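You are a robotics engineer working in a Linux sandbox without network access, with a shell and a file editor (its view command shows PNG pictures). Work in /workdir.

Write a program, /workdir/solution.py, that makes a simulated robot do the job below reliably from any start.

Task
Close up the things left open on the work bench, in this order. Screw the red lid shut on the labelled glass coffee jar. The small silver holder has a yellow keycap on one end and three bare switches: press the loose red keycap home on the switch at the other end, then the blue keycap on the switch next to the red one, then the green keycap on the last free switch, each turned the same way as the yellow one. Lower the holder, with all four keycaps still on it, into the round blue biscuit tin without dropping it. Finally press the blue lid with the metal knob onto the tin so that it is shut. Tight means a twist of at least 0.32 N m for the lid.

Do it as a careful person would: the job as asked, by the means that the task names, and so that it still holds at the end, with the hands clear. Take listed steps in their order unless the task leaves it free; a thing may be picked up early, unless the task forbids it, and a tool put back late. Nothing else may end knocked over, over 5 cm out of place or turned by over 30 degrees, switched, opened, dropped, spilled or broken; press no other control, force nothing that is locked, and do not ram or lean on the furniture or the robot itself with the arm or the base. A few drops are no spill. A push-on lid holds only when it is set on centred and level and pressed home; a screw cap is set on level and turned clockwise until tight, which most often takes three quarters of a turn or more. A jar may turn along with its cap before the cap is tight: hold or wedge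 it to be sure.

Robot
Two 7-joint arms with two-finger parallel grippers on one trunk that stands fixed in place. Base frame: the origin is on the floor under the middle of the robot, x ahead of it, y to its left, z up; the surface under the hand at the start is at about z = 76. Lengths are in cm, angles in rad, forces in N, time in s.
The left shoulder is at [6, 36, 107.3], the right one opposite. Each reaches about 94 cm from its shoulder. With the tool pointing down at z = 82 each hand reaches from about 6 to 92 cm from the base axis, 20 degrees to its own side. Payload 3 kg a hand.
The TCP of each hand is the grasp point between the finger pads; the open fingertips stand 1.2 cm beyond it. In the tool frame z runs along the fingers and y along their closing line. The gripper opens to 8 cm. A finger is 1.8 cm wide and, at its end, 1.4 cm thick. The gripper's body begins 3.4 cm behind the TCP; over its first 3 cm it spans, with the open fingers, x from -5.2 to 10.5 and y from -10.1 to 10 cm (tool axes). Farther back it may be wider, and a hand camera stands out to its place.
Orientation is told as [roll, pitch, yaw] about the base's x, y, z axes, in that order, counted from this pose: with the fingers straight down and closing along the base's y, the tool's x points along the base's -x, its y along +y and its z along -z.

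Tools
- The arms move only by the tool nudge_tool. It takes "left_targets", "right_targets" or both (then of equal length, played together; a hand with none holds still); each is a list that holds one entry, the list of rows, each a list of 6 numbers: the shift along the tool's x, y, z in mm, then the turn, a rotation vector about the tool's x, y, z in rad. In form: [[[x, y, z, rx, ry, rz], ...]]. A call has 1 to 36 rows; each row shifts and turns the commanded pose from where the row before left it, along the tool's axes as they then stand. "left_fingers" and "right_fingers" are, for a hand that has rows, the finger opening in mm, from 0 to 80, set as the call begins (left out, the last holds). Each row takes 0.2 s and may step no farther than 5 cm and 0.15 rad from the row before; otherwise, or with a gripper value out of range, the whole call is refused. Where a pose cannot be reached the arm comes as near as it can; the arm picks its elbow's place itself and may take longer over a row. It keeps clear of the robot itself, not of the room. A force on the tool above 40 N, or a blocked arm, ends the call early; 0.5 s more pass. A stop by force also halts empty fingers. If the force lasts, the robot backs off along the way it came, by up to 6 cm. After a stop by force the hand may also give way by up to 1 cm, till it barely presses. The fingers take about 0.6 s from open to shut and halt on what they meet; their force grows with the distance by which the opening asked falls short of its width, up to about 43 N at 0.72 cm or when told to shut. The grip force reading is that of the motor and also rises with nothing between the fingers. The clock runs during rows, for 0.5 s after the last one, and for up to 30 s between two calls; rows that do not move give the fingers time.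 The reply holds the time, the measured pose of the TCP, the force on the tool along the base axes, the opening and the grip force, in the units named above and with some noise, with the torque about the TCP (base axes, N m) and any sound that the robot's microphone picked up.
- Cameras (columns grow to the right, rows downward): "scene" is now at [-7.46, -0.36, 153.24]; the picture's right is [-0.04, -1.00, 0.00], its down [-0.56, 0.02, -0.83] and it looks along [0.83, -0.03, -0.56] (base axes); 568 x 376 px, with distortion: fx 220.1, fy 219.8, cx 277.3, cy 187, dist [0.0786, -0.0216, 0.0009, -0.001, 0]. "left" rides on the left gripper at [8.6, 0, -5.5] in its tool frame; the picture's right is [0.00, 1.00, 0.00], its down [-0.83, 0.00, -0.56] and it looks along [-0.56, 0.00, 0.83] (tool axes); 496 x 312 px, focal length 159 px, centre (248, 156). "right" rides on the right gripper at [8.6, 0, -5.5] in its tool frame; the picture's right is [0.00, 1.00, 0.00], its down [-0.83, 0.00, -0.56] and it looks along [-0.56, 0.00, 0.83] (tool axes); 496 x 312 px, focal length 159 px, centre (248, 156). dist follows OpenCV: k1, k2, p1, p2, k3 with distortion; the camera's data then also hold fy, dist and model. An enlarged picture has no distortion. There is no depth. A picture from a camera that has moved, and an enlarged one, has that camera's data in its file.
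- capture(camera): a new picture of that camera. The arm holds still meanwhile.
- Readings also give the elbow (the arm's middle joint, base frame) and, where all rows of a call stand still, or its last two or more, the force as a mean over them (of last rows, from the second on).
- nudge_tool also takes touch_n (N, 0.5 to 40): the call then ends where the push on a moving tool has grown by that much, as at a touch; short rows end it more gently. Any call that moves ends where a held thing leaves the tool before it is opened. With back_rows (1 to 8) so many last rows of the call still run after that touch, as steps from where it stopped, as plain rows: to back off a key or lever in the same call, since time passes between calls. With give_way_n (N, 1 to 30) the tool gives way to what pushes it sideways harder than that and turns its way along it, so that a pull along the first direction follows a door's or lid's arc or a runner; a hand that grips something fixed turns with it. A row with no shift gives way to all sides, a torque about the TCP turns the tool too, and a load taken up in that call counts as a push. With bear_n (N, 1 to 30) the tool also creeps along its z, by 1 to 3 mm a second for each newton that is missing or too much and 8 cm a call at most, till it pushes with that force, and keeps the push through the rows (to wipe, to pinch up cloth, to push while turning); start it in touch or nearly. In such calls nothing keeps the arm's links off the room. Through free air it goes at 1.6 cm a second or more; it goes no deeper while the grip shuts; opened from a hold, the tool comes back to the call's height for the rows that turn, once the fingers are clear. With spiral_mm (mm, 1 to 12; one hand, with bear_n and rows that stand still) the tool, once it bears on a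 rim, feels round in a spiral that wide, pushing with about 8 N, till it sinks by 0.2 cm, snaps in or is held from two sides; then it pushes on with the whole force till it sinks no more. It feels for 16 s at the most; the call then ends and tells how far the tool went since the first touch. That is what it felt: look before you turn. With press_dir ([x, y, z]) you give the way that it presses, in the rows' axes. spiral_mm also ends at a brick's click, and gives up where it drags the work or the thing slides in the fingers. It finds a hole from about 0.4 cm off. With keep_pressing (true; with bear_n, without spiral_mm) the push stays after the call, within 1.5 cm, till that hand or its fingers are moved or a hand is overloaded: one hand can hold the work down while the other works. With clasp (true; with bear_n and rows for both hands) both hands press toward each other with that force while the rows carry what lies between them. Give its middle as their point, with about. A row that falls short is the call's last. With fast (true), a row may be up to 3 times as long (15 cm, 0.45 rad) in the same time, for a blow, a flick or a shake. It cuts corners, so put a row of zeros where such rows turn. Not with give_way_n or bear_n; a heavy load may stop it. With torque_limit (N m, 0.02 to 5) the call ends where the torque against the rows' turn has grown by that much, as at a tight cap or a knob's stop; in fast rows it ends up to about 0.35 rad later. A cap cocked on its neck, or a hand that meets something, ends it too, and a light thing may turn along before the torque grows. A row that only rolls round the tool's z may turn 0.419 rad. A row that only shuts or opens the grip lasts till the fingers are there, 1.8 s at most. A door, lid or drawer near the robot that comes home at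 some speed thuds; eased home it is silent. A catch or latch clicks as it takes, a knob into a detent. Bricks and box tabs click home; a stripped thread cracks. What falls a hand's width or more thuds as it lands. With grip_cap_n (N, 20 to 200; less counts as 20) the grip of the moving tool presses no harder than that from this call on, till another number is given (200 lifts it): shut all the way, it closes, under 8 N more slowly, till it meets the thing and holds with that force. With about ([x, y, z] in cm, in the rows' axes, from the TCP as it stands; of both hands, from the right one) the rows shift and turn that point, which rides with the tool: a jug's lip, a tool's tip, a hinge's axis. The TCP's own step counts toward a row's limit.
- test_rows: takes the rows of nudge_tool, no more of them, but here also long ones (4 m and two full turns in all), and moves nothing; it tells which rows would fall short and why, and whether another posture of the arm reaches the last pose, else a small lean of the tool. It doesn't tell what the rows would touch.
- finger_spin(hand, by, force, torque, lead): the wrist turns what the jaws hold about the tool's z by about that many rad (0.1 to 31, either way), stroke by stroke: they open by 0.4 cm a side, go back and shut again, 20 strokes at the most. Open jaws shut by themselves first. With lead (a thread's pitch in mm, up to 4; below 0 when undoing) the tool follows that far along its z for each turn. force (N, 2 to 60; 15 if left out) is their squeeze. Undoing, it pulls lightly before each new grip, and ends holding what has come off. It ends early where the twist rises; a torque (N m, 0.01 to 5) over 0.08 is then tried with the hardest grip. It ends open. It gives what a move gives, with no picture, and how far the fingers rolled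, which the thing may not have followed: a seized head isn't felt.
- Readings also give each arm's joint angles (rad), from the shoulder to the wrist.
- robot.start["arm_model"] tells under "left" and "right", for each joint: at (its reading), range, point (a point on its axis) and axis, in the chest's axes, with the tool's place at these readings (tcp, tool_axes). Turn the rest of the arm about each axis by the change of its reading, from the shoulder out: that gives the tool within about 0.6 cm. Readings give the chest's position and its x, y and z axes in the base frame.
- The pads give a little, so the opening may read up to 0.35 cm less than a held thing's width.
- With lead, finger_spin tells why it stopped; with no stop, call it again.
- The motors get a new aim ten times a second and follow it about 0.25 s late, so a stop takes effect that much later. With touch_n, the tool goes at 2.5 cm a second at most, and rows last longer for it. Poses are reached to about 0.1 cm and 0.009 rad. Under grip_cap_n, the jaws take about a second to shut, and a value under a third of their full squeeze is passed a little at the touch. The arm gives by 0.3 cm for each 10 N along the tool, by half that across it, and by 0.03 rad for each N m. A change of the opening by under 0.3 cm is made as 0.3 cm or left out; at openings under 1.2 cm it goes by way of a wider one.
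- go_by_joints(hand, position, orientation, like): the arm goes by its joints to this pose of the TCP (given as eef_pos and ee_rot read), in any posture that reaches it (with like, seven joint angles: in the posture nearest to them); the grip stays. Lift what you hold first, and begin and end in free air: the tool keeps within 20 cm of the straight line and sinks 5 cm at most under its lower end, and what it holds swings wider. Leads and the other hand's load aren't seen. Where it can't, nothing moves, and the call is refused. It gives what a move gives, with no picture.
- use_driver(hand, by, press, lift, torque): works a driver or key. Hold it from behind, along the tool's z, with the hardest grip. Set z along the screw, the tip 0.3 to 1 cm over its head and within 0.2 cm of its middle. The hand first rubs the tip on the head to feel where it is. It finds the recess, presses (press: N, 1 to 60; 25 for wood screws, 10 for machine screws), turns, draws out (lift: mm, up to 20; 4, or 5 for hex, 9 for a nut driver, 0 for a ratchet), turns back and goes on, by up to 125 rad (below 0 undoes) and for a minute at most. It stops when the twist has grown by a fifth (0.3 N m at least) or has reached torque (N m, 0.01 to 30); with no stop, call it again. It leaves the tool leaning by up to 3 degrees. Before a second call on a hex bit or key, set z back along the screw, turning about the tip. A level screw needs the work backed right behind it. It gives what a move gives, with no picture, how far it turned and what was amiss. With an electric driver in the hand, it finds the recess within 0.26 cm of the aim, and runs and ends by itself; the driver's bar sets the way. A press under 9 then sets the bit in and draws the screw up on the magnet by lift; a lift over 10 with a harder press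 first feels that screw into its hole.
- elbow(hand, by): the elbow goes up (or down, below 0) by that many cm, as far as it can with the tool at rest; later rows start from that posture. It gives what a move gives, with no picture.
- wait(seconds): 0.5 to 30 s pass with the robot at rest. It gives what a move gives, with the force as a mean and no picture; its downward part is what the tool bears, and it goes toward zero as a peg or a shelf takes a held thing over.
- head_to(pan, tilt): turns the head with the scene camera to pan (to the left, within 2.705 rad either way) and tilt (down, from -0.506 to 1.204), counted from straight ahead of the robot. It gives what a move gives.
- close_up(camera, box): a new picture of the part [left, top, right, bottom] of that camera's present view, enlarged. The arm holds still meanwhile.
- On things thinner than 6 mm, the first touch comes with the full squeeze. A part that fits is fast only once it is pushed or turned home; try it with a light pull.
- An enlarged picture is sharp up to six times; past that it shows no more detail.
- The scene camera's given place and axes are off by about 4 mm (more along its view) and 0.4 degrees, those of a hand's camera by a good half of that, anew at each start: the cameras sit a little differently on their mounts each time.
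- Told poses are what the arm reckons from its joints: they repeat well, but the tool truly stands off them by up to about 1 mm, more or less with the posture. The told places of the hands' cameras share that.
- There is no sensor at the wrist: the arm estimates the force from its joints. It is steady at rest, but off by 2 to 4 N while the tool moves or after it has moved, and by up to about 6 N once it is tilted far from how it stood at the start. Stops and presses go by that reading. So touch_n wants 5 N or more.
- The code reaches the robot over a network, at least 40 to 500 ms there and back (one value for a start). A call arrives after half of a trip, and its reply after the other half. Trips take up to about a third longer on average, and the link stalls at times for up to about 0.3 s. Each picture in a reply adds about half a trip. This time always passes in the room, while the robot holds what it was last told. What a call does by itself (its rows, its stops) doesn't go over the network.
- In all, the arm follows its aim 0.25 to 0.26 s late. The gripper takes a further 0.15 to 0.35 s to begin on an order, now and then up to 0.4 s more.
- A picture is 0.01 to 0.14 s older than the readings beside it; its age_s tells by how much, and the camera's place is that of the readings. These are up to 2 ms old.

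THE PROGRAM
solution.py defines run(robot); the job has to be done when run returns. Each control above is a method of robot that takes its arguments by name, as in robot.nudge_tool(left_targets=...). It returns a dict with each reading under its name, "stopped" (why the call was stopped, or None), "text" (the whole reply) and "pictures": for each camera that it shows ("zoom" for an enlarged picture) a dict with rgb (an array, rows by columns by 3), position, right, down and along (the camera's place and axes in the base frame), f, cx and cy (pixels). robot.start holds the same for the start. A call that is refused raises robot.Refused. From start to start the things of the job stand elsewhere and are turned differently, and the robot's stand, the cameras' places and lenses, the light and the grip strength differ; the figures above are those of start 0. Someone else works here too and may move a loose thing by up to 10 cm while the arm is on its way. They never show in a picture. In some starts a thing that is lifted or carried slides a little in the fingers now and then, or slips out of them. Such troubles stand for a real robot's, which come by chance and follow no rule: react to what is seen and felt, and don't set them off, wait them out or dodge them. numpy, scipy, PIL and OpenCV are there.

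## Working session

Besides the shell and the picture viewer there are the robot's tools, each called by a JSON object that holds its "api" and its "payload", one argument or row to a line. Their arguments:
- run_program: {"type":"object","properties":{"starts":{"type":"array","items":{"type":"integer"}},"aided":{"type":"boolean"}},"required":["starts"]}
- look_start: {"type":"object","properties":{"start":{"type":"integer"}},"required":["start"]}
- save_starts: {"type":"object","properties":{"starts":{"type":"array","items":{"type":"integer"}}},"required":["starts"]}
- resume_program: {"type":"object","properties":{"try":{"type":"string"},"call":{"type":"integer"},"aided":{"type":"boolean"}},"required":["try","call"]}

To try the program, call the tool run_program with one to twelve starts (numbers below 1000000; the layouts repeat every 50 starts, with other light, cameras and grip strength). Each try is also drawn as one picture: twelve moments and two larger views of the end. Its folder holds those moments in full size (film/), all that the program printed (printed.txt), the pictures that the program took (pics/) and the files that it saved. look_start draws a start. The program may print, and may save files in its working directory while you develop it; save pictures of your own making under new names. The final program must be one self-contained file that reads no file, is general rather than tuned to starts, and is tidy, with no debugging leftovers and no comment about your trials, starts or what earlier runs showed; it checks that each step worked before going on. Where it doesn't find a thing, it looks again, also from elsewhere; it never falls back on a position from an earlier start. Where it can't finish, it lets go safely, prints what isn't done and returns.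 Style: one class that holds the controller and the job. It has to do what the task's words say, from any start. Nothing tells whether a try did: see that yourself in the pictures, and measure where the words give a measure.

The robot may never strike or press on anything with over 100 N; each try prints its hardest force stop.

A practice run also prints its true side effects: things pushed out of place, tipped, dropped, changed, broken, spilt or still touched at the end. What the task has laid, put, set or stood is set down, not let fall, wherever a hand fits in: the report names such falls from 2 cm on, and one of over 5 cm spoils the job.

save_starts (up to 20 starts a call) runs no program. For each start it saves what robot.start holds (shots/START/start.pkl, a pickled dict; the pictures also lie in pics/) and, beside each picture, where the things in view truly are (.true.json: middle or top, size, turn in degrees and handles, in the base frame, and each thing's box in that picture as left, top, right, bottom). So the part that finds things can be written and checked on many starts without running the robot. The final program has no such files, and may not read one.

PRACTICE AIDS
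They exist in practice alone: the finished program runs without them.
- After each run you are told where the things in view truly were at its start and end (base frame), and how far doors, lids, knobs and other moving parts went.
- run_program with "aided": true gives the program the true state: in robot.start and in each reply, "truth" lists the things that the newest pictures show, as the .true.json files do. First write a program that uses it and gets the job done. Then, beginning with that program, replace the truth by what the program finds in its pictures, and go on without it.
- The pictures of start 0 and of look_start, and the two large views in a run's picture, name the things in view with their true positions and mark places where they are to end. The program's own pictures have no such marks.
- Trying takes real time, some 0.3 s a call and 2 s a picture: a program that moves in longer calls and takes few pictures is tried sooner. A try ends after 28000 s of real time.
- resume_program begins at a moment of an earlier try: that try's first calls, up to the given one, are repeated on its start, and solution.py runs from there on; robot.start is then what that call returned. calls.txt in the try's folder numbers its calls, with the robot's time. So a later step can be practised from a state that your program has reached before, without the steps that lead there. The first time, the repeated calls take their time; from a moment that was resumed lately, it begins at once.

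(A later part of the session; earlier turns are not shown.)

View /workdir/runs/024_start0/film.png

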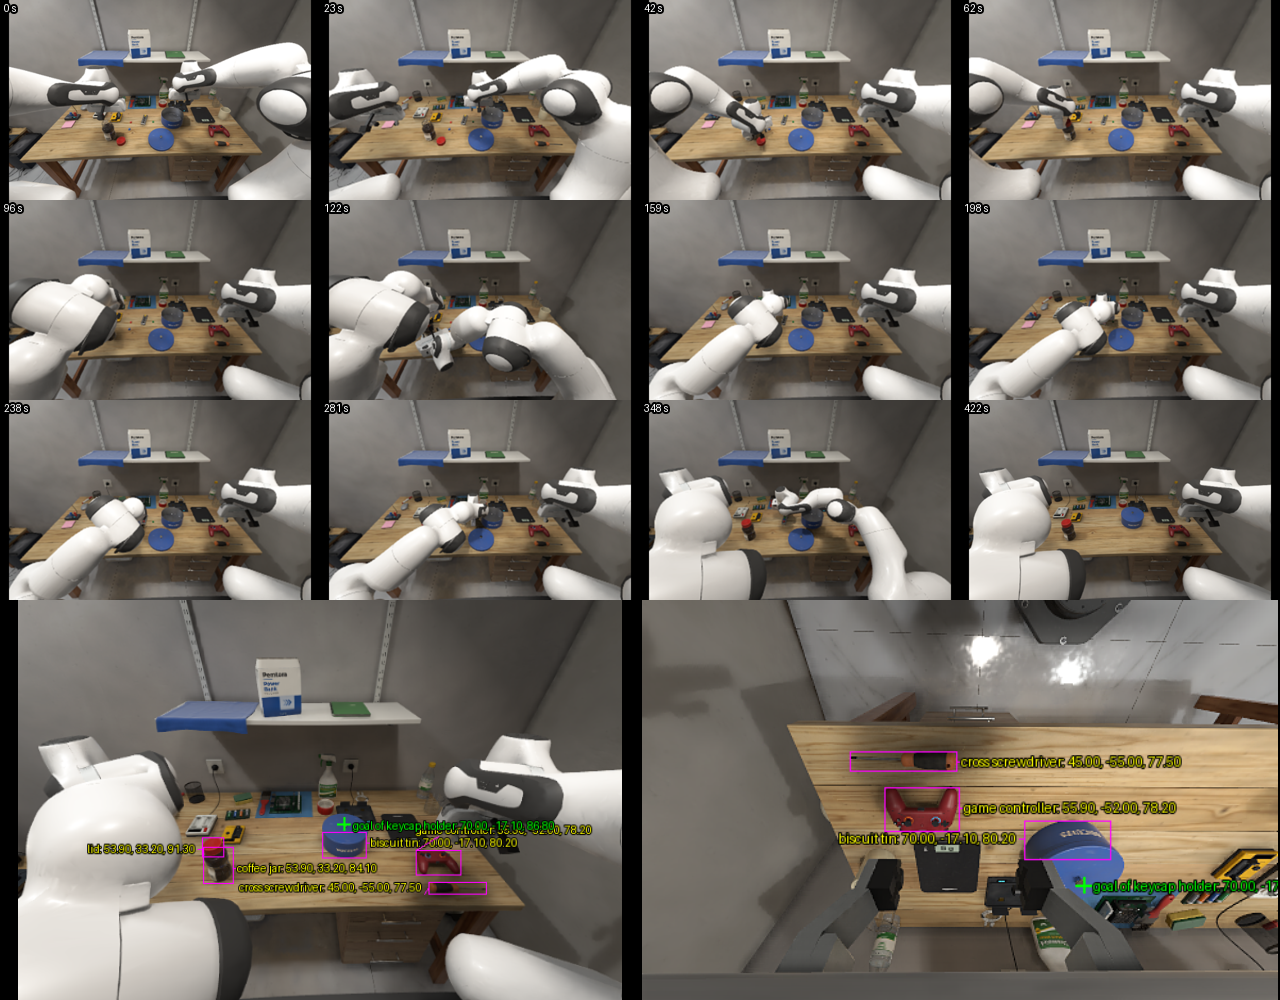

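```bash
cd /workdir && ls && wc -l parts/* dev.py && cat parts/00_head.py parts/10_arms.py
```

```text
__pycache__
build.sh
dev.py
job.py
kin.py
last.sh
lg.sh
lib.py
mont.py
parts
pics
rect.py
runs
shots
solution.py
start0
tr.py
  110 parts/00_head.py
  132 parts/10_arms.py
  225 parts/20_plan.py
  191 parts/30_jar.py
   86 parts/40_caps.py
  110 parts/50_tin.py
   35 parts/60_eyes.py
   54 parts/90_job.py
   88 dev.py
 1031 total
"""Screw the coffee jar shut, fit three keycaps, pack their holder into the tin and shut the tin.

Lengths are in cm and angles in rad, in the base frame.
A pose of a hand is [x, y, z, yaw, pitch, roll]; a positive pitch raises the camera's side.
A place of a thing is [x, y, z of its underside, yaw].
A grip is a hand's pose on a thing: (shift along its x, height over its underside, yaw, pitch).
"""
from contextlib import contextmanager
from itertools import combinations, product

import cv2
import numpy as np
from scipy import ndimage
from scipy.optimize import least_squares
from scipy.spatial import ConvexHull
from scipy.spatial.transform import Rotation

PI = np.pi
HANDS = ('left', 'right')
SIDE = {'left': 1, 'right': -1}
OTHER = {'left': 'right', 'right': 'left'}
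DOWN = np.diag([-1.0, 1.0, -1.0])
UP = np.array([0, 0, 1.0, 0, 0, 0])
TURN = np.array([0, 0, 0, 1.0, 0, 0])

# The robot.
TIP = 1.2                           # fingertips beyond the TCP
WRIST_BACK, WRIST_OUT = 20.7, 8.8   # the wrist, behind the TCP and off the tool's axis
STRETCH = 69.5                      # most that is asked between shoulder and wrist
TWIST = (-3.25, 1.7)                # used range of the last joint
SIDE_POSTURE = np.array([0.34, 0.46, -0.19, 2.0, -2.46, 0.91, -0.34])

# The things.
TABLE = 76.0
CAPS = ('red keycap', 'blue keycap', 'green keycap')
SWITCH = {'red keycap': -3.9, 'blue keycap': -1.3, 'green keycap': 1.3, 'yellow keycap': 3.9}
CAP_SEAT = 2.0                      # a fitted keycap's underside over the holder's
JAR_RIM, JAR_WAIST, LID_SEAT = 16.3, 6.3, 14.35
TIN_FLOOR, TIN_RIM, TIN_SEAT = 0.4, 8.5, 7.05
CLUTTER_HEIGHT = 5.0
# Upright cylinders that enclose each thing: (shift along its x, radius, height).
BULK = {'jar': [(0, 4.0, 13.0), (0, 3.3, 16.8)],
        'red lid': [(0, 3.3, 2.6)],
        'tin': [(0, 9.8, TIN_RIM)],
        'blue lid': [(0, 10.1, 1.8), (0, 1.1, 3.4)],
        'holder': [(x, 2.6, 2.95) for x in (-4.4, -2.2, 0, 2.2, 4.4)],
        **{cap: [(0, 1.15, 1.0)] for cap in CAPS}}
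# How each thing is taken: finger opening in mm, least and most gap when held, height to look from.
HANDLING = {'jar': (80, 6.1, 6.8, 7.0), 'red lid': (80, 6.1, 6.8, 8.0),
            'blue lid': (46, 1.8, 2.3, 8.0), 'holder': (58, 3.9, 4.45, 7.0),
            **{cap: (28, 1.585, 1.72, 4.5) for cap in CAPS}}

# The grid of the map of the bench.
MAP_X, MAP_Y, CELL = (25.0, 105.0), (-60.0, 80.0), 0.5


class Trouble(Exception):
    """A step did not go as planned."""


def wrap(angle):
    return (angle + PI) % (2 * PI) - PI


def heading(yaw):
    return np.array([np.cos(yaw), np.sin(yaw), 0.0])


def tool_axes(pose):
    return Rotation.from_euler('ZXY', [pose[3], pose[5], pose[4]]).as_matrix() @ DOWN


def pose_on(place, grip):
    shift, height, yaw, pitch = grip
    return np.r_[place[:3] + shift * heading(place[3]) + [0, 0, height], place[3] + yaw, pitch, 0]


def ring(radius, z, count=16):
    angles = np.arange(count) * 2 * PI / count
    return np.c_[radius * np.cos(angles), radius * np.sin(angles), np.full(count, float(z))]


def between(start, end, step, turn):
    """Evenly spaced poses from after start up to end."""
    change = end - start
    count = max(1, np.linalg.norm(change[:3]) / step, np.linalg.norm(change[3:]) / turn)
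    count = int(np.ceil(count - 1e-6))
    return [start + change * (i + 1) / count for i in range(count)]


def hand_points(opening):
    """Points on the hand's outline in the tool frame, at a finger opening in mm."""
    half = opening / 20
    fingers = product((-0.9, 0.9), (-1, 1), ((0, TIP), (1.4, TIP), (2.0, -1.0), (2.7, -3.4)))
    points = [(x, side * (half + out), z) for x, side, (out, z) in fingers]
    for y in np.linspace(-10.2, 10.2, 13):
        thick = 3.2 - 0.9 * (y / 10.2) ** 2
        points += [(side * x, y, z) for side in (-1, 1)
                   for x, z in ((1.8, -3.4), (thick, -5.0), (thick, -10.0))]
    points += product([-5.2], (-1.8, 0, 1.8), (-4.4, -9.0))
    points += [(x, y, z) for y in (-1.2, 1.2)
               for x, z in ((9.0, -4.6), (7.2, -6.0), (11.0, -6.6), (5.0, -8.0))]
    return np.vstack([points, ring(5.3, -11.0), ring(5.3, -15.0)])


# The wrist housing: outward from the shoulder, to the left, and toward the fingers.
WRIST_POINTS = np.array([(5.3 * np.sin(a), y, 5.3 * np.cos(a))
                         for a in np.linspace(-1.5, 1.5, 7) for y in np.linspace(-12, 5.5, 6)])


class BenchJob:
    """Controller and job."""

    def __init__(self, robot):
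        self.robot = robot
        self.state = dict(robot.start)
        model, chest = robot.start['arm_model'], np.array(robot.start['chest position'])
        self.shoulder = {hand: chest + model[hand]['point'][0] for hand in HANDS}
        self.aim = {hand: self.measured(hand) for hand in HANDS}
        self.opening = dict.fromkeys(HANDS, 80)
        self.held = dict.fromkeys(HANDS)        # (name, grip, where it was taken from)
        self.parked = dict.fromkeys(HANDS, False)
        self.bracing = None                     # the hand that lies sideways at the jar
        self.places = {}                        # where each free-standing thing is
        self.fitted = []                        # keycaps pressed home so far
        self.lid_on = False
        self.jar_home = None
        self.clutter = self.table_edge = None   # distance maps
        self.start_eyes()

    # ---------------------------------------------------------------- arms

    def call(self, name, **arguments):
        reply = getattr(self.robot, name)(**arguments)
        self.state.update(reply)
        return reply

    def gap(self, hand):
        return self.state[hand + '_finger_gap']

    def snapped(self):
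        return any(line.startswith('heard') and ('snap' in line or 'click' in line)
                   for line in self.state['text'].splitlines())

    def azimuth(self, hand, point):
        return np.arctan2(point[1] - self.shoulder[hand][1], point[0] - self.shoulder[hand][0])

    def unwound(self, hand, pose):
        """The same pose, with its yaw counted as the last joint has to reach it."""
        pose = np.array(pose, float)
        middle = self.azimuth(hand, pose) + SIDE[hand] * np.mean(TWIST)
        pose[3] = middle + wrap(pose[3] - middle)
        return pose

    def measured(self, hand):
        turned = Rotation.from_euler('xyz', self.state[hand + '_ee_rot'])
        yaw, roll, pitch = turned.as_euler('ZXY')
        return self.unwound(hand, [*self.state[hand + '_eef_pos'], yaw, pitch, roll])

    def error(self, hand):
        error = self.aim[hand] - self.measured(hand)
        error[3:] = wrap(error[3:])
        return error

    def follow(self, hand, path, step=4.0, turn=0.13, rest=0, fingers=None, **options):
        """Go straight through the poses of the path; False if the robot stopped the move."""
        if fingers is not None:
            self.opening[hand] = fingers
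            options[hand + '_fingers'] = fingers
        self.parked[hand] = False
        rows, now = [], self.aim[hand].copy()
        for goal in path:
            goal = self.unwound(hand, goal)
            if np.abs(goal - now).max() < 1e-6:
                continue
            for pose in between(now, goal, step, turn):
                axes = tool_axes(now)
                twist = Rotation.from_matrix(axes.T @ tool_axes(pose)).as_rotvec()
                rows.append([*(10 * axes.T @ (pose - now)[:3]).tolist(), *twist.tolist()])
                now = pose
        rows += [[0.0] * 6] * max(rest, int(not rows))
        for first in range(0, len(rows), 36):
            targets = {hand + '_targets': [rows[first:first + 36]]}
            if self.call('nudge_tool', **targets, **options)['stopped']:
                self.aim[hand] = self.measured(hand)
                return False
        self.aim[hand] = now
        return True

    def move(self, hand, *path, **options):
        """A move through free air, which has to arrive with its load."""
        arrived = self.follow(hand, path, **options)
        self.check_hold(hand)
        if not arrived or np.linalg.norm(self.error(hand)[:3]) > 0.8:
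            self.aim[hand] = self.measured(hand)
            raise Trouble(f'the {hand} hand did not get where it was sent')

    def settle(self, hand):
        """Take out what is left between the hand's aim and its measured pose."""
        for _ in range(3):
            aim, error = self.aim[hand].copy(), self.error(hand)
            if np.linalg.norm(error[:3]) < 0.06 and np.linalg.norm(error[3:]) < 0.007:
                break
            self.move(hand, aim + 0.6 * error)
            self.aim[hand] = aim

    def set_fingers(self, hand, opening, rest=2):
        return self.follow(hand, [], fingers=opening, rest=rest)

    def lower(self, hand, z, step=0.25, touch=6):
        """Go down to z or to a touch; gives the height reached."""
        goal = self.aim[hand].copy()
        goal[2] = z
        self.follow(hand, [goal], step=step, touch_n=touch)
        return self.measured(hand)[2]

    def press(self, hand, depths):
        """Push down from a touch by these depths in turn until it snaps, then ease off."""
        touch = self.aim[hand].copy()
        touch[2] = self.measured(hand)[2]
        home = self.snapped()
        for depth in depths:
            if not home:
                self.follow(hand, [touch - depth * UP], step=0.1, rest=2)
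                home = self.snapped()
        touch[2] = self.measured(hand)[2]
        self.follow(hand, [touch], step=0.2)
        return home

    def check_hold(self, hand):
        if self.held[hand]:
            name = self.held[hand][0]
            least = HANDLING[name][1] - (0.04 if name in CAPS else 0.3)
            if self.gap(hand) < least or self.state[hand + '_grasp_force'] < 3:
                raise Trouble(f'the {name} slipped')

    def park(self, hand):
        """Take a hand out of the way, to its own side."""
        if not self.parked[hand]:
            self.travel(hand, [38, 44 * SIDE[hand], TABLE + 32, 0, 0, 0], alone=False)
            self.parked[hand] = True
```

```bash
cd /workdir && cat parts/20_plan.py parts/30_jar.py
```

```text
    # ------------------------------------------------------------ planning

    def wrist(self, hand, pose):
        """The wrist's position at this pose, and the way from there out to the tool's axis."""
        along = tool_axes(pose)[:, 2]
        behind = pose[:3] - WRIST_BACK * along
        out = behind - self.shoulder[hand]
        out -= (out @ along) * along
        out /= np.linalg.norm(out)
        return behind - WRIST_OUT * out, out

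    def slack(self, hand, pose):
        """How much reach is to spare at a pose; below 0 if the arm is not to go there."""
        wrist, out = self.wrist(hand, pose)
        axes = tool_axes(pose)
        twist = SIDE[hand] * np.arctan2(-out @ axes[:, 1], -out @ axes[:, 0])
        spare_twist = (TWIST[1] - TWIST[0]) / 2 - abs(wrap(twist - np.mean(TWIST)))
        distance = np.linalg.norm(wrist - self.shoulder[hand])
        return min(STRETCH - distance, distance - 22, 12 * spare_twist)

    @staticmethod
    def map_value(grid, points):
        cells = (points[:, :2] - [MAP_X[0], MAP_Y[0]]) / CELL
        return ndimage.map_coordinates(grid, cells.T, order=1, mode='nearest')

    def clearance(self, points, ignore=()):
        """The least distance from the points to the things and the clutter on the bench."""
        above = points[:, 2] - TABLE - CLUTTER_HEIGHT
        least = np.maximum(self.map_value(self.clutter, points), above).min()
        for name, place in self.places.items():
            if name in ignore:
                continue
            for shift, radius, height in BULK[name]:
                offset = points - place[:3] - shift * heading(place[3])
                beside = np.hypot(offset[:, 0], offset[:, 1]) - radius
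                least = min(least, np.maximum(beside, offset[:, 2] - height).min())
        return least

    def wrist_points(self, hand, pose):
        wrist, out = self.wrist(hand, pose)
        along = tool_axes(pose)[:, 2]
        return wrist + WRIST_POINTS @ np.array([out, np.cross(out, along), along])

    def arm_points(self, hand, pose, opening):
        return np.vstack([pose[:3] + hand_points(opening) @ tool_axes(pose).T,
                          self.wrist_points(hand, pose)])

    @staticmethod
    def footprint(name, place):
        return np.vstack([place[:3] + shift * heading(place[3]) + ring(radius * part, 0, 20)
                          for shift, radius, _ in BULK[name] for part in (1, 0.6, 0.2)])

    def merit(self, hand, pose, name, ignore=()):
        """How well a hand can work at a pose on the named thing; below 0 if it cannot."""
        slack = self.slack(hand, pose)
        if slack < 0:
            return slack
        room = self.clearance(self.arm_points(hand, pose, HANDLING[name][0]), (name, *ignore)) - 0.45
        return room if room < 0 else min(room, 1.5) + 0.3 * min(slack, 6)

    def travel(self, hand, goal, lift=0.0, alone=True, **options):
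        """Go to a pose by the lowest clear way, at least lift over the present height."""
        if alone:
            self.park(OTHER[hand])
        start, goal = self.aim[hand].copy(), self.unwound(hand, goal)
        opening = max(self.opening[hand], options.get('fingers', 0))
        load = np.zeros((0, 3))
        if self.held[hand]:
            name, (shift, height, yaw, _), _ = self.held[hand]
            load = self.footprint(name, np.r_[-shift * heading(-yaw) - [0, 0, height], -yaw])
        margin = 0.4 if self.held[hand] else 1.0

        def clear(pose):
            carried = pose[:3] + Rotation.from_euler('z', pose[3]).apply(load.copy())
            points = np.vstack([self.arm_points(hand, pose, opening), carried])
            return self.clearance(points) > margin and self.slack(hand, pose) > -1.5

        lowest = max(start[2] + lift, goal[2])
        across = np.cross((goal - start)[:3], [0, 0, 1])
        across = np.r_[across / (np.linalg.norm(across) + 1e-6), 0, 0, 0]
        for more, detour in product((0, 1, 2, 3.5, 5, 7, 10, 14, 18, 22), (0, 4, -4, 8, -8, 13, -13)):
            path = [start.copy(), (start + goal) / 2 + detour * across, goal.copy()]
            for pose in path:
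                pose[2] = lowest + more
            poses = [path[0], *between(path[0], path[1], 1.5, 0.15),
                     *between(path[1], path[2], 1.5, 0.15)]
            if all(clear(pose) for pose in poses):
                return self.move(hand, *path, goal, **options)
        raise Trouble(f'no clear way for the {hand} hand')

    def grips(self, name):
        """The (merit, hand, grip) by which a thing can be taken where it is, best first."""
        place = self.places[name]
        if name in CAPS:
            grips = [(0, TIP, turn * PI / 2, 0) for turn in range(4)]
        elif name == 'holder':
            grips = [(shift, 0.55 + TIP * np.cos(pitch) + 0.9 * np.sin(abs(pitch)), yaw, pitch)
                     for shift in (0, -2.2, 2.2) for yaw in (0, PI) for pitch in (0, 0.26, -0.26)]
        else:
            height = {'red lid': 2.0, 'jar': LID_SEAT + 1.75, 'blue lid': 3.2}[name]
            grips = [(0, height, yaw, 0) for yaw in np.arange(24) * PI / 12]
        options = [(self.merit(hand, pose_on(place, grip), name), hand, grip)
                   for hand in HANDS for grip in grips]
        options = [(merit - 0.2 * abs(grip[0]) - abs(grip[3]), hand, grip)
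                   for merit, hand, grip in options if merit >= 0]
        return sorted(options, key=lambda option: -option[0])

    @contextmanager
    def imagined(self, name, place):
        """Plan as if a thing stood at another place, or (with None) were not there."""
        before = dict(self.places)
        self.places.pop(name, None)
        if place is not None:
            self.places[name] = place
        try:
            yield
        finally:
            self.places = before

    def is_free(self, name, place, margin=1.0):
        points = self.footprint(name, place)
        return (self.map_value(self.table_edge, points).min() > 2
                and self.clearance(points, [name]) > margin)

    def free_places(self, name, start, turns=(0,)):
        """Free places for a thing on the table, the nearest to start first."""
        steps = np.arange(-24, 25, 1.5)
        changes = np.array(list(product(steps, steps, [0], turns)))
        effort = np.hypot(changes[:, 0], changes[:, 1]) + 3 * np.abs(changes[:, 3])
        for change in changes[np.argsort(effort)][:2500]:
            place = np.r_[start[:2], TABLE, start[3]] + change
            if self.is_free(name, place, 2.5 if name in CAPS else 1.2):
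                yield place

    # ------------------------------------------------------------ handling

    def reach_for(self, name, choose):
        """Hover over a thing until a look from there confirms it; choose() gives (hand, grip)."""
        opening, _, _, hover = HANDLING[name]
        for _ in range(4):
            hand, grip = choose()
            expected = self.places[name].copy()
            self.travel(hand, pose_on(expected, grip) + hover * UP, lift=2, fingers=opening)
            self.look(hand, name)
            change = self.places[name] - expected
            if (np.linalg.norm(change[:3]) < 1.2 and abs(wrap(change[3])) < 0.2
                    and self.merit(hand, pose_on(self.places[name], grip), name) > -0.25):
                return hand, grip
        raise Trouble(f'the {name} is not where it was seen')

    def take(self, hand, name, grip):
        """Go down on a thing from the hovering pose and grip it."""
        pose = pose_on(self.places[name], grip)
        over = pose.copy()
        over[2] = self.aim[hand][2]
        self.move(hand, over)
        self.settle(hand)
        if name in CAPS:
            self.pinch_keycap(hand, pose)
        else:
            if self.lower(hand, pose[2], step=0.45, touch=9) > pose[2] + 0.3:
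                raise Trouble(f'the hand met something over the {name}')
            self.settle(hand)
            self.set_fingers(hand, 0, rest=5)
        least, most = HANDLING[name][1:3]
        if not least < self.gap(hand) < most:
            raise Trouble(f'the {name} is not well in the fingers')
        self.held[hand] = (name, grip, self.places.pop(name))

    def pinch_keycap(self, hand, pose):
        """A keycap tapers, so it holds only at its lowest edge: pinch with the tips on the table."""
        if self.lower(hand, pose[2] + 0.4, step=0.45, touch=9) > pose[2] + 0.65:
            raise Trouble('the hand met something over a keycap')
        self.settle(hand)
        for depth in (0.3, 0.55, 0.8):
            self.follow(hand, [pose - depth * UP], step=0.12, rest=1)
            if self.error(hand)[2] < -0.12:
                break
        pose = pose.copy()
        pose[2] = self.measured(hand)[2] - 0.04
        self.follow(hand, [pose], rest=1)
        for opening in (17.5, 13.5):
            if not self.set_fingers(hand, opening):
                raise Trouble('the fingers caught on the table')
        self.move(hand, pose + 0.5 * UP, step=0.25, rest=4)

    def let_go(self, hand, place=None):
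        """Open the fingers and rise; the thing is then taken to be at the place given."""
        name = self.held[hand][0]
        self.held[hand] = None
        if place is not None:
            self.places[name] = place
        self.set_fingers(hand, HANDLING[name][0], rest=3)
        self.move(hand, self.aim[hand] + 3.5 * UP, step=1.2)

    def set_down(self, hand, place):
        """Carry the held thing low over the table to a place, and stand it there."""
        name, grip, _ = self.held[hand]
        pose = pose_on(place, grip)
        self.travel(hand, pose + 0.7 * UP, step=1.5, turn=0.1)
        self.lower(hand, pose[2] - (0.1 if name in CAPS else 0.4), step=0.15)
        self.let_go(hand, place)

    def relocate(self, name, good, turns=(0,), start=None):
        """Move a thing to the nearest free place at which good() holds."""
        plan = {}

        def choose():
            options = self.grips(name)
            origin = self.places[name] if start is None else start
            for place in self.free_places(name, origin, turns) if options else ():
                with self.imagined(name, place):
                    if not good():
                        continue
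                for _, hand, grip in options:
                    if self.merit(hand, pose_on(place, grip), name) >= 0:
                        plan['place'] = place
                        return hand, grip
            raise Trouble(f'no way to move the {name} to a better place')

        hand, grip = self.reach_for(name, choose)
        self.take(hand, name, grip)
        self.set_down(hand, plan['place'])
        self.look(hand, name)

    # ------------------------------------------------------------- the jar

    def close_jar(self):
        if not self.lid_on:
            hand = self.put_lid_on()
            self.run_lid_down(hand)
        self.tighten_lid()

    def put_lid_on(self):
        """Take the red lid and slip it over the jar's neck."""
        def choose():
            over_jar = np.r_[self.places['jar'][:2], TABLE + 20]
            for _, hand, grip in self.grips('red lid'):
                if self.slack(hand, np.r_[over_jar, self.azimuth(hand, over_jar), 0, 0]) > 0:
                    return hand, grip
            raise Trouble('no hand reaches both the red lid and the jar')

        hand, grip = self.reach_for('red lid', choose)
        self.take(hand, 'red lid', grip)
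        for attempt in range(8):
            if attempt % 2 == 0:
                self.look_into_jar(hand)
                offset = self.lid_offset(hand)
            jar = self.places['jar']
            yaw = self.azimuth(hand, jar) + max(SIDE[hand] * np.array(TWIST))
            nudge = 0.14 * heading(attempt * PI / 4 + yaw) * (attempt % 2)
            rim = np.r_[jar[:3] + nudge + [0, 0, JAR_RIM + grip[1]], yaw, 0, 0]
            rim[:3] -= tool_axes(rim) @ offset
            self.travel(hand, rim + 0.9 * UP, step=2.5)
            self.settle(hand)
            seat = rim[2] - JAR_RIM + LID_SEAT
            reached = self.lower(hand, seat - 0.3, touch=5)
            if reached > seat + 0.6:
                reached = self.coax_lid(hand, seat)
            self.check_hold(hand)
            if reached < seat + 0.6:
                return hand
            self.move(hand, self.aim[hand] + 1.0 * UP, step=0.5)
        raise Trouble('the red lid does not go over the neck')

    def look_into_jar(self, hand):
        """Find the jar's mouth with the hand's camera straight over it."""
        for _ in range(4):
            jar = self.places['jar'].copy()
            views = [np.r_[jar[:3] + 7 * heading(yaw) + [0, 0, JAR_RIM + 5.5], yaw, 0, 0]
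                     for yaw in self.aim[hand][3] + np.arange(-12, 12) * PI / 12]
            views = [self.unwound(hand, view) for view in views if self.slack(hand, view) > 0]
            if not views:
                raise Trouble('the jar is out of reach')
            self.travel(hand, max(views, key=lambda view: view[3]), step=3)
            self.look(hand, 'jar')
            if np.linalg.norm(self.places['jar'][:2] - jar[:2]) < 1.5:
                return
        raise Trouble('the jar is not where it was seen')

    def coax_lid(self, hand, seat):
        """Turn the lid to and fro under a light push, so that it drops off the rim."""
        pose = self.aim[hand] - 0.15 * UP
        self.follow(hand, [pose, pose - 0.6 * TURN, pose - 0.05 * TURN], turn=0.08)
        if self.error(hand)[2] < -0.09:
            return self.measured(hand)[2]
        return self.lower(hand, seat - 0.3, touch=5)

    def run_lid_down(self, hand):
        """Turn the lid clockwise through the wrist's range, pushing so that the jar stays."""
        pose = self.aim[hand].copy()
        pose[2] = self.measured(hand)[2] - 0.45
        end = pose - 0.3 * UP
        end[3] = self.azimuth(hand, pose) + min(SIDE[hand] * np.array(TWIST))
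        self.follow(hand, [pose], step=0.15)
        self.follow(hand, [end], turn=0.14)
        pose = self.aim[hand].copy()
        pose[2] = self.measured(hand)[2]
        self.follow(hand, [pose], step=0.2)
        self.lid_on = True
        self.places['jar'] = np.r_[pose[:2], TABLE, 0]
        self.let_go(hand)

    def side_pose(self, place, approach):
        """The pose of a hand that holds the jar's waist, coming level along approach."""
        return np.r_[place[:3] - heading(approach) + [0, 0, JAR_WAIST], approach + PI, 1.5, 0]

    def plan_brace(self, hand):
        """The nearest place where the other hand can hold the jar while this one turns the lid."""
        helper, jar = OTHER[hand], self.places['jar']
        for place in [jar, *self.free_places('jar', jar)]:
            if not 62 < np.linalg.norm((place[:3] - self.shoulder[helper])[:2]) < 86:
                continue
            for swing in (0.35, 0.55, 0.15):
                approach = self.azimuth(helper, place) + SIDE[helper] * swing
                pose = self.side_pose(place, approach)
                body = np.vstack([hand_points(80), ring(5.3, -20), ring(5.3, -26)])
                body = pose[:3] + body @ tool_axes(pose).T
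                lane = np.vstack([body - back * heading(approach) for back in (0, 2.5, 5, 7.5)])
                if self.clearance(lane, ['jar']) < 0.5:
                    continue
                for yaw in (approach, approach + PI):
                    ends = [np.r_[place[:3] + [0, 0, JAR_RIM], yaw + end, 0, 0] for end in (-0.5, 0.5)]
                    if all(self.slack(hand, end) > 0 for end in ends):
                        return place, approach, yaw
        return None

    def tighten_lid(self):
        """Hold the jar with one hand and turn the lid with the other until it is tight."""
        plan = {}

        def choose():
            jar = self.places['jar']
            for hand in sorted(HANDS, key=lambda h: np.linalg.norm(jar[:3] - self.shoulder[h])):
                options = [grip for _, h, grip in self.grips('jar') if h == hand]
                plan['brace'] = options and self.plan_brace(hand)
                if plan['brace']:
                    stays = plan['brace'][0] is jar
                    plan['stays'] = stays
                    yaw = plan['brace'][2] + 0.5 - jar[3]
                    return hand, min(options, key=lambda grip: abs(wrap(grip[2] - yaw)))
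            raise Trouble('no room to hold the jar')

        hand, grip = self.reach_for('jar', choose)
        place, approach, yaw = plan['brace']
        self.take(hand, 'jar', grip)
        if plan['stays']:
            place = self.held[hand][2]
        else:
            pose = pose_on(place, grip)
            self.travel(hand, pose + 0.7 * UP, step=1.5)
            self.lower(hand, pose[2] - 0.4, step=0.15)
            self.check_hold(hand)
        self.held[hand], self.places['jar'] = None, place
        self.set_fingers(hand, 80, rest=3)
        first = np.r_[self.aim[hand][:3], yaw + 0.5, 0, 0]
        self.move(hand, first)
        self.brace_jar(OTHER[hand], place, approach)
        self.twist_tight(hand, self.aim[hand].copy())
        self.release_jar()
        self.move(hand, self.aim[hand] + 4 * UP)
        self.return_jar()

    def brace_jar(self, hand, place, approach):
        pose = self.side_pose(place, approach)
        back = pose - np.r_[7.5 * heading(approach), 0, 0, 0]
        high = back - np.r_[6 * heading(approach), 0, 0, 0] + 15 * UP
        posture = SIDE_POSTURE.copy()
        posture[0] -= SIDE[hand] * self.azimuth(hand, place)
        self.bracing = (hand, back, high, self.aim[hand].copy(), self.state[hand + '_joint angles'])
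        self.swing_to(hand, high, posture)
        self.move(hand, back + 7 * UP, fingers=80)
        if not self.follow(hand, [back, pose], step=0.5, touch_n=12):
            raise Trouble('the hand met something on its way to the jar')
        self.set_fingers(hand, 0, rest=5)
        if not 6.9 < self.gap(hand) < 7.8:
            raise Trouble('the jar is not held at its waist')

    def swing_to(self, hand, pose, posture):
        """Change the arm's posture in free air."""
        angles = Rotation.from_matrix(tool_axes(pose) @ DOWN).as_euler('xyz')
        self.call('go_by_joints', hand=hand, position=pose[:3].tolist(),
                  orientation=angles.tolist(), like=[float(q) for q in posture])
        self.aim[hand] = self.measured(hand)

    def twist_tight(self, hand, first):
        """Turn stroke by stroke until the twist stops the hand twice running."""
        for _ in range(10):
            self.set_fingers(hand, 0, rest=4)
            if not 6.0 < self.gap(hand) < 6.9:
                raise Trouble('the red lid is not between the fingers')
            end, stops = first - TURN, []
            while len(stops) < 4 and not self.follow(hand, [end], turn=0.04, torque_limit=0.7):
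                stops.append(self.aim[hand][3])
                if len(stops) > 1 and stops[-2] - stops[-1] < 0.15:
                    self.set_fingers(hand, 80, rest=3)
                    return
            self.set_fingers(hand, 80, rest=3)
            self.move(hand, first)
        raise Trouble('the red lid does not come tight')

    def release_jar(self):
        hand, back, high, parking, posture = self.bracing
        self.bracing = None
        self.set_fingers(hand, 80, rest=4)
        if self.aim[hand][2] < back[2] + 6:
            self.follow(hand, [back, back + 7 * UP], step=1.5)
        self.follow(hand, [high])
        self.swing_to(hand, parking, posture)
        self.parked[hand] = True

    def return_jar(self):
        """Stand the jar back where it was found, if it has been moved from there."""
        if np.linalg.norm(self.places['jar'][:2] - self.jar_home[:2]) > 2.0:
            self.relocate('jar', lambda: True, start=self.jar_home)
```

```bash
cd /workdir && cat parts/40_caps.py parts/50_tin.py parts/60_eyes.py parts/90_job.py
```

```text
    # --------------------------------------------------------- the keycaps

    def seat(self, cap):
        """The place of a keycap once it is home on its switch."""
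        holder = self.places['holder']
        return np.r_[holder[:3] + SWITCH[cap] * heading(holder[3]) + [0, 0, CAP_SEAT],
                     holder[3] + self.legend_turn]

    def fitting_grips(self, cap):
        """The (merit, hand, grip) that can set a keycap on its switch, fingers across the row."""
        grips = [(0, TIP, yaw - self.legend_turn, 0) for yaw in (0, PI)]
        options = [(self.merit(hand, pose_on(self.seat(cap), grip), cap, ['holder']), hand, grip)
                   for hand in HANDS for grip in grips]
        return [option for option in options if option[0] >= 0]

    def direct_grips(self, cap, least=0.0):
        """Those of the fitting grips that can also take the keycap where it lies, best first."""
        options = [(min(merit, self.merit(hand, pose_on(self.places[cap], grip), cap)), hand, grip)
                   for merit, hand, grip in self.fitting_grips(cap)]
        return sorted((option for option in options if option[0] >= least),
                      key=lambda option: -option[0])

    def holder_is_handy(self, least=0.0):
        loose = [cap for cap in CAPS if cap not in self.fitted]
        return (all(any(option[0] >= least for option in self.fitting_grips(cap)) for cap in loose)
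                and any(option[0] >= least for option in self.packing_grips()))

    def make_room(self, wish):
        """If only the jar keeps a wish from holding, stand the jar aside."""
        if not wish():
            with self.imagined('jar', None):
                possible = wish()
            if possible:
                self.relocate('jar', wish)

    def arrange_holder(self):
        """Bring the holder to where all that is left to do on it can be done."""
        if not self.holder_is_handy():
            self.make_room(lambda: bool(self.grips('holder')))
            self.relocate('holder', lambda: self.holder_is_handy(1.3),
                          turns=np.arange(-3, 4) * PI / 6)

    def fit_keycap(self, cap):
        self.arrange_holder()
        self.make_room(lambda: bool(self.direct_grips(cap)))
        if not self.direct_grips(cap):
            self.make_room(lambda: bool(self.grips(cap)))
            self.relocate(cap, lambda: bool(self.direct_grips(cap, 1.3)),
                          turns=np.arange(-4, 4) * PI / 4)

        def choose():
            options = self.direct_grips(cap)
            if not options:
                raise Trouble(f'the {cap} lies awkwardly')
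            return options[0][1:]

        hand, grip = self.reach_for(cap, choose)
        self.take(hand, cap, grip)
        for _ in range(3):
            self.hover_over_switch(hand, cap, grip)
            pose = pose_on(self.seat(cap), grip)
            pose[:3] -= tool_axes(pose) @ self.keycap_offset(hand, cap)
            self.move(hand, pose + 0.75 * UP, step=1.0, rest=1)
            self.settle(hand)
            self.follow(hand, [pose - 0.15 * UP], step=0.15, rest=1)
            if self.press(hand, (0.45, 0.65)):
                break
            self.move(hand, pose + 1.0 * UP, step=0.3)
        else:
            raise Trouble(f'the {cap} does not snap on')
        self.fitted.append(cap)
        self.let_go(hand)

    def hover_over_switch(self, hand, cap, grip):
        for _ in range(4):
            expected = self.seat(cap)
            pose = pose_on(expected, grip)
            if self.merit(hand, pose, cap, ['holder']) < -0.25:
                raise Trouble('the holder stands awkwardly')
            self.travel(hand, pose + 2.2 * UP, step=1.5, turn=0.1)
            self.look(hand, 'holder')
            change = self.seat(cap) - expected
            if np.linalg.norm(change[:2]) < 1.0 and abs(wrap(change[3])) < 0.2:
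                return
        raise Trouble('the holder is not where it was seen')

    # ------------------------------------------------------------- the tin

    def packing_pose(self, yaw, side):
        """The hand's pose with the holder's edge on the tin's floor.

        The palm is wider than the tin, so the hand rolls until one end of it dips inside,
        and it pitches so that the camera clears the rim.
        """
        tin = self.places['tin']
        centre = tin[:3] - 1.8 * heading(yaw) + 3.6 * side * heading(yaw + PI / 2)
        return np.r_[centre + [0, 0, TIN_FLOOR + 2.6], yaw, 0.26, 0.385 * side]

    def best_packing(self, hand):
        """The (merit, pose) of the best way for a hand into the tin."""
        options = []
        for yaw, side in product(np.arange(12) * PI / 6, (-1, 1)):
            pose = self.packing_pose(yaw, side)
            level = pose * [1, 1, 1, 1, 1, 0] + 10 * UP
            room = min(self.clearance(self.wrist_points(hand, pose)),
                       self.clearance(self.arm_points(hand, pose, 58), ['tin', 'holder']))
            slack = min(self.slack(hand, pose), self.slack(hand, level))
            options.append((min(room - 1.5, 0.5 * slack), pose))
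        return max(options, key=lambda option: option[0])

    def packing_grips(self):
        """The (merit, hand, grip) by which the holder can be taken and lowered into the tin."""
        options = []
        for hand, yaw in product(HANDS, (0, PI)):
            grip = (-1.2 * np.cos(yaw), 2.0, yaw, 0.26)
            tin = self.places['tin']
            if np.linalg.norm((tin[:3] - self.shoulder[hand])[:2]) < 78:
                options.append((self.merit(hand, pose_on(self.places['holder'], grip), 'holder'),
                                hand, grip))
        return sorted((option for option in options if option[0] >= 0), key=lambda option: -option[0])

    def look_into_tin(self, hand):
        for _ in range(3):
            tin = self.places['tin'].copy()
            views = [np.r_[tin[:3] + 4 * heading(yaw) + [0, 0, TIN_RIM + 13], yaw, 0, 0]
                     for yaw in np.arange(12) * PI / 6]
            views = [self.unwound(hand, view) for view in views]
            view = max(views, key=lambda view: min(self.slack(hand, view), 3)
                       - abs(view[3] - self.aim[hand][3]))
            self.travel(hand, view)
            self.look(hand, 'tin')
            if np.linalg.norm(self.places['tin'][:2] - tin[:2]) < 1.5:
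                return
        raise Trouble('the tin is not where it was seen')

    def pack_holder(self):
        self.arrange_holder()

        def choose():
            options = self.packing_grips()
            if not options:
                raise Trouble('the holder stands awkwardly')
            return options[0][1:]

        self.look_into_tin(choose()[0])
        hand, grip = self.reach_for('holder', choose)
        self.take(hand, 'holder', grip)
        for _ in range(3):
            tin = self.places['tin'].copy()
            merit, pose = self.best_packing(hand)
            if merit < 0:
                raise Trouble('the tin is out of reach')
            outward = np.r_[np.sign(pose[5]) * heading(pose[3] + PI / 2), 0, 0, 0]
            entry = pose - 0.9 * outward + 5.0 * UP
            over = entry - 1.0 * outward + 4.6 * UP
            self.travel(hand, over * [1, 1, 1, 1, 1, 0], step=2, turn=0.1)
            self.look(hand, 'tin')
            if np.linalg.norm(self.places['tin'][:2] - tin[:2]) < 0.25:
                break
        self.move(hand, over, turn=0.08)
        self.settle(hand)
        self.follow(hand, [entry, pose - 0.6 * UP], step=0.3, touch_n=6)
        self.check_hold(hand)
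        if self.measured(hand)[2] > pose[2] + 0.8:
            self.follow(hand, [entry, over], step=1.0)
            self.move(hand, over * [1, 1, 1, 1, 1, 0])
            raise Trouble('the holder did not get down to the floor of the tin')
        self.held[hand] = None
        for opening in (44, 50):
            self.set_fingers(hand, opening, rest=3)
        self.move(hand, entry, over, step=1.0)
        self.move(hand, over * [1, 1, 1, 1, 0, 0] + 2 * UP)

    def shut_tin(self):
        def choose():
            tin = self.places['tin']
            for _, hand, grip in self.grips('blue lid'):
                if self.merit(hand, pose_on(np.r_[tin[:2], TABLE + TIN_SEAT, 0], grip), 'blue lid') > 0.5:
                    return hand, grip
            raise Trouble('no hand reaches both the blue lid and the tin')

        self.look_into_tin(choose()[0])
        hand, grip = self.reach_for('blue lid', choose)
        self.take(hand, 'blue lid', grip)
        search = [np.zeros(3)] + [radius * heading(angle * 2 * PI / count)
                                  for radius, count in ((0.2, 6), (0.4, 10)) for angle in range(count)]
        for nudge in search:
            seat = pose_on(np.r_[self.places['tin'][:3] + nudge + [0, 0, TIN_SEAT], 0], grip)
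            self.travel(hand, seat + 2.4 * UP, step=2)
            self.settle(hand)
            if self.lower(hand, seat[2] - 0.2, step=0.2) < seat[2] + 0.45 and self.press(hand, (0.4, 0.8)):
                self.let_go(hand)
                return
            self.move(hand, self.aim[hand] + 2.0 * UP, step=0.7)
        raise Trouble('the blue lid does not go onto the tin')

    # ------------------------------------------------------------- cameras

    def start_eyes(self):
        self.legend_turn = 0.0
        self.mount = {}
        for hand in HANDS:
            picture, pose = self.state['pictures'][hand], self.measured(hand)
            axes = np.array([picture[key] for key in ('right', 'down', 'along')]).T
            self.mount[hand] = (tool_axes(pose).T @ (picture['position'] - pose[:3]),
                                tool_axes(pose).T @ axes, picture)

    def capture(self, camera):
        return self.call('capture', camera=camera)['pictures'][camera]

    def zoom(self, hand, centre, radius):
        pose = self.measured(hand)
        offset, axes, lens = self.mount[hand]
        x, y, z = axes.T @ (tool_axes(pose).T @ (centre - pose[:3]) - offset)
        height, width = lens['rgb'].shape[:2]
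        half = np.array([width / height, 1]) * np.clip(radius * lens['f'] / z, height / 12, height / 2)
        middle = np.array([lens['cx'], lens['cy']]) + lens['f'] * np.array([x, y]) / z
        middle = np.clip(middle, half, [width, height] - half)
        box = [int(round(value)) for value in (*(middle - half), *(middle + half))]
        return self.call('close_up', camera=hand, box=box)['pictures']['zoom']

    def survey_views(self, hand):
        """Pictures of the bench from above, with the hand turned and shifted between them."""
        side, pictures = SIDE[hand], []
        near, far = ((56, 17), (54, 40)) if hand == 'left' else ((58, -4), (56, -22))
        for (x, y), z, yaw in ((near, 24, 0), (near, 24, 1.45), (near, 24, 2.9), (far, 30, 2.7), (far, 30, 0)):
            self.park(OTHER[hand])
            self.move(hand, np.array([x, y, TABLE + z, -side * yaw, 0, 0]), rest=1)
            pictures.append(self.capture(hand))
        return pictures

    # ------------------------------------------------------------- the job

    def recover(self):
        """Stand down what is held, let go and rise clear."""
        if self.bracing:
            self.release_jar()
        for hand in HANDS:
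            if self.held[hand]:
                name, _, origin = self.held[hand]
                try:
                    self.check_hold(hand)
                    self.set_down(hand, next(self.free_places(name, origin), origin))
                except Trouble:
                    self.held[hand] = None
                    self.places.setdefault(name, origin)
            if not self.parked[hand]:
                self.set_fingers(hand, max(self.opening[hand], min(80, 10 * self.gap(hand) + 12)), rest=3)
                pose = self.aim[hand].copy()
                pose[2] = max(pose[2], TABLE + 22)
                self.follow(hand, [pose, pose * [1, 1, 1, 1, 0, 0]], step=2)

    def attempt(self, step, tries):
        for count in range(tries):
            try:
                if count:
                    self.recover()
                    self.look_around()
                step()
                return True
            except (Trouble, self.robot.Refused) as why:
                print('trouble:', why)
        return False

    def run(self):
        steps = [('finding the things', self.survey, 2),
                 ('screwing the jar shut', self.close_jar, 6),
                 *[(f'fitting the {cap}', lambda cap=cap: self.fit_keycap(cap), 12) for cap in CAPS],
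                 ('lowering the holder into the tin', self.pack_holder, 6),
                 ('shutting the tin', self.shut_tin, 6),
                 ('standing the jar back', self.return_jar, 3)]
        while steps and self.attempt(*steps[0][1:]):
            print('done:', steps.pop(0)[0])
        self.attempt(self.finish, 2)
        for name, _, _ in steps:
            print('not done:', name)

    def finish(self):
        self.recover()
        for hand in HANDS:
            self.park(hand)


def run(robot):
    BenchJob(robot).run()
```

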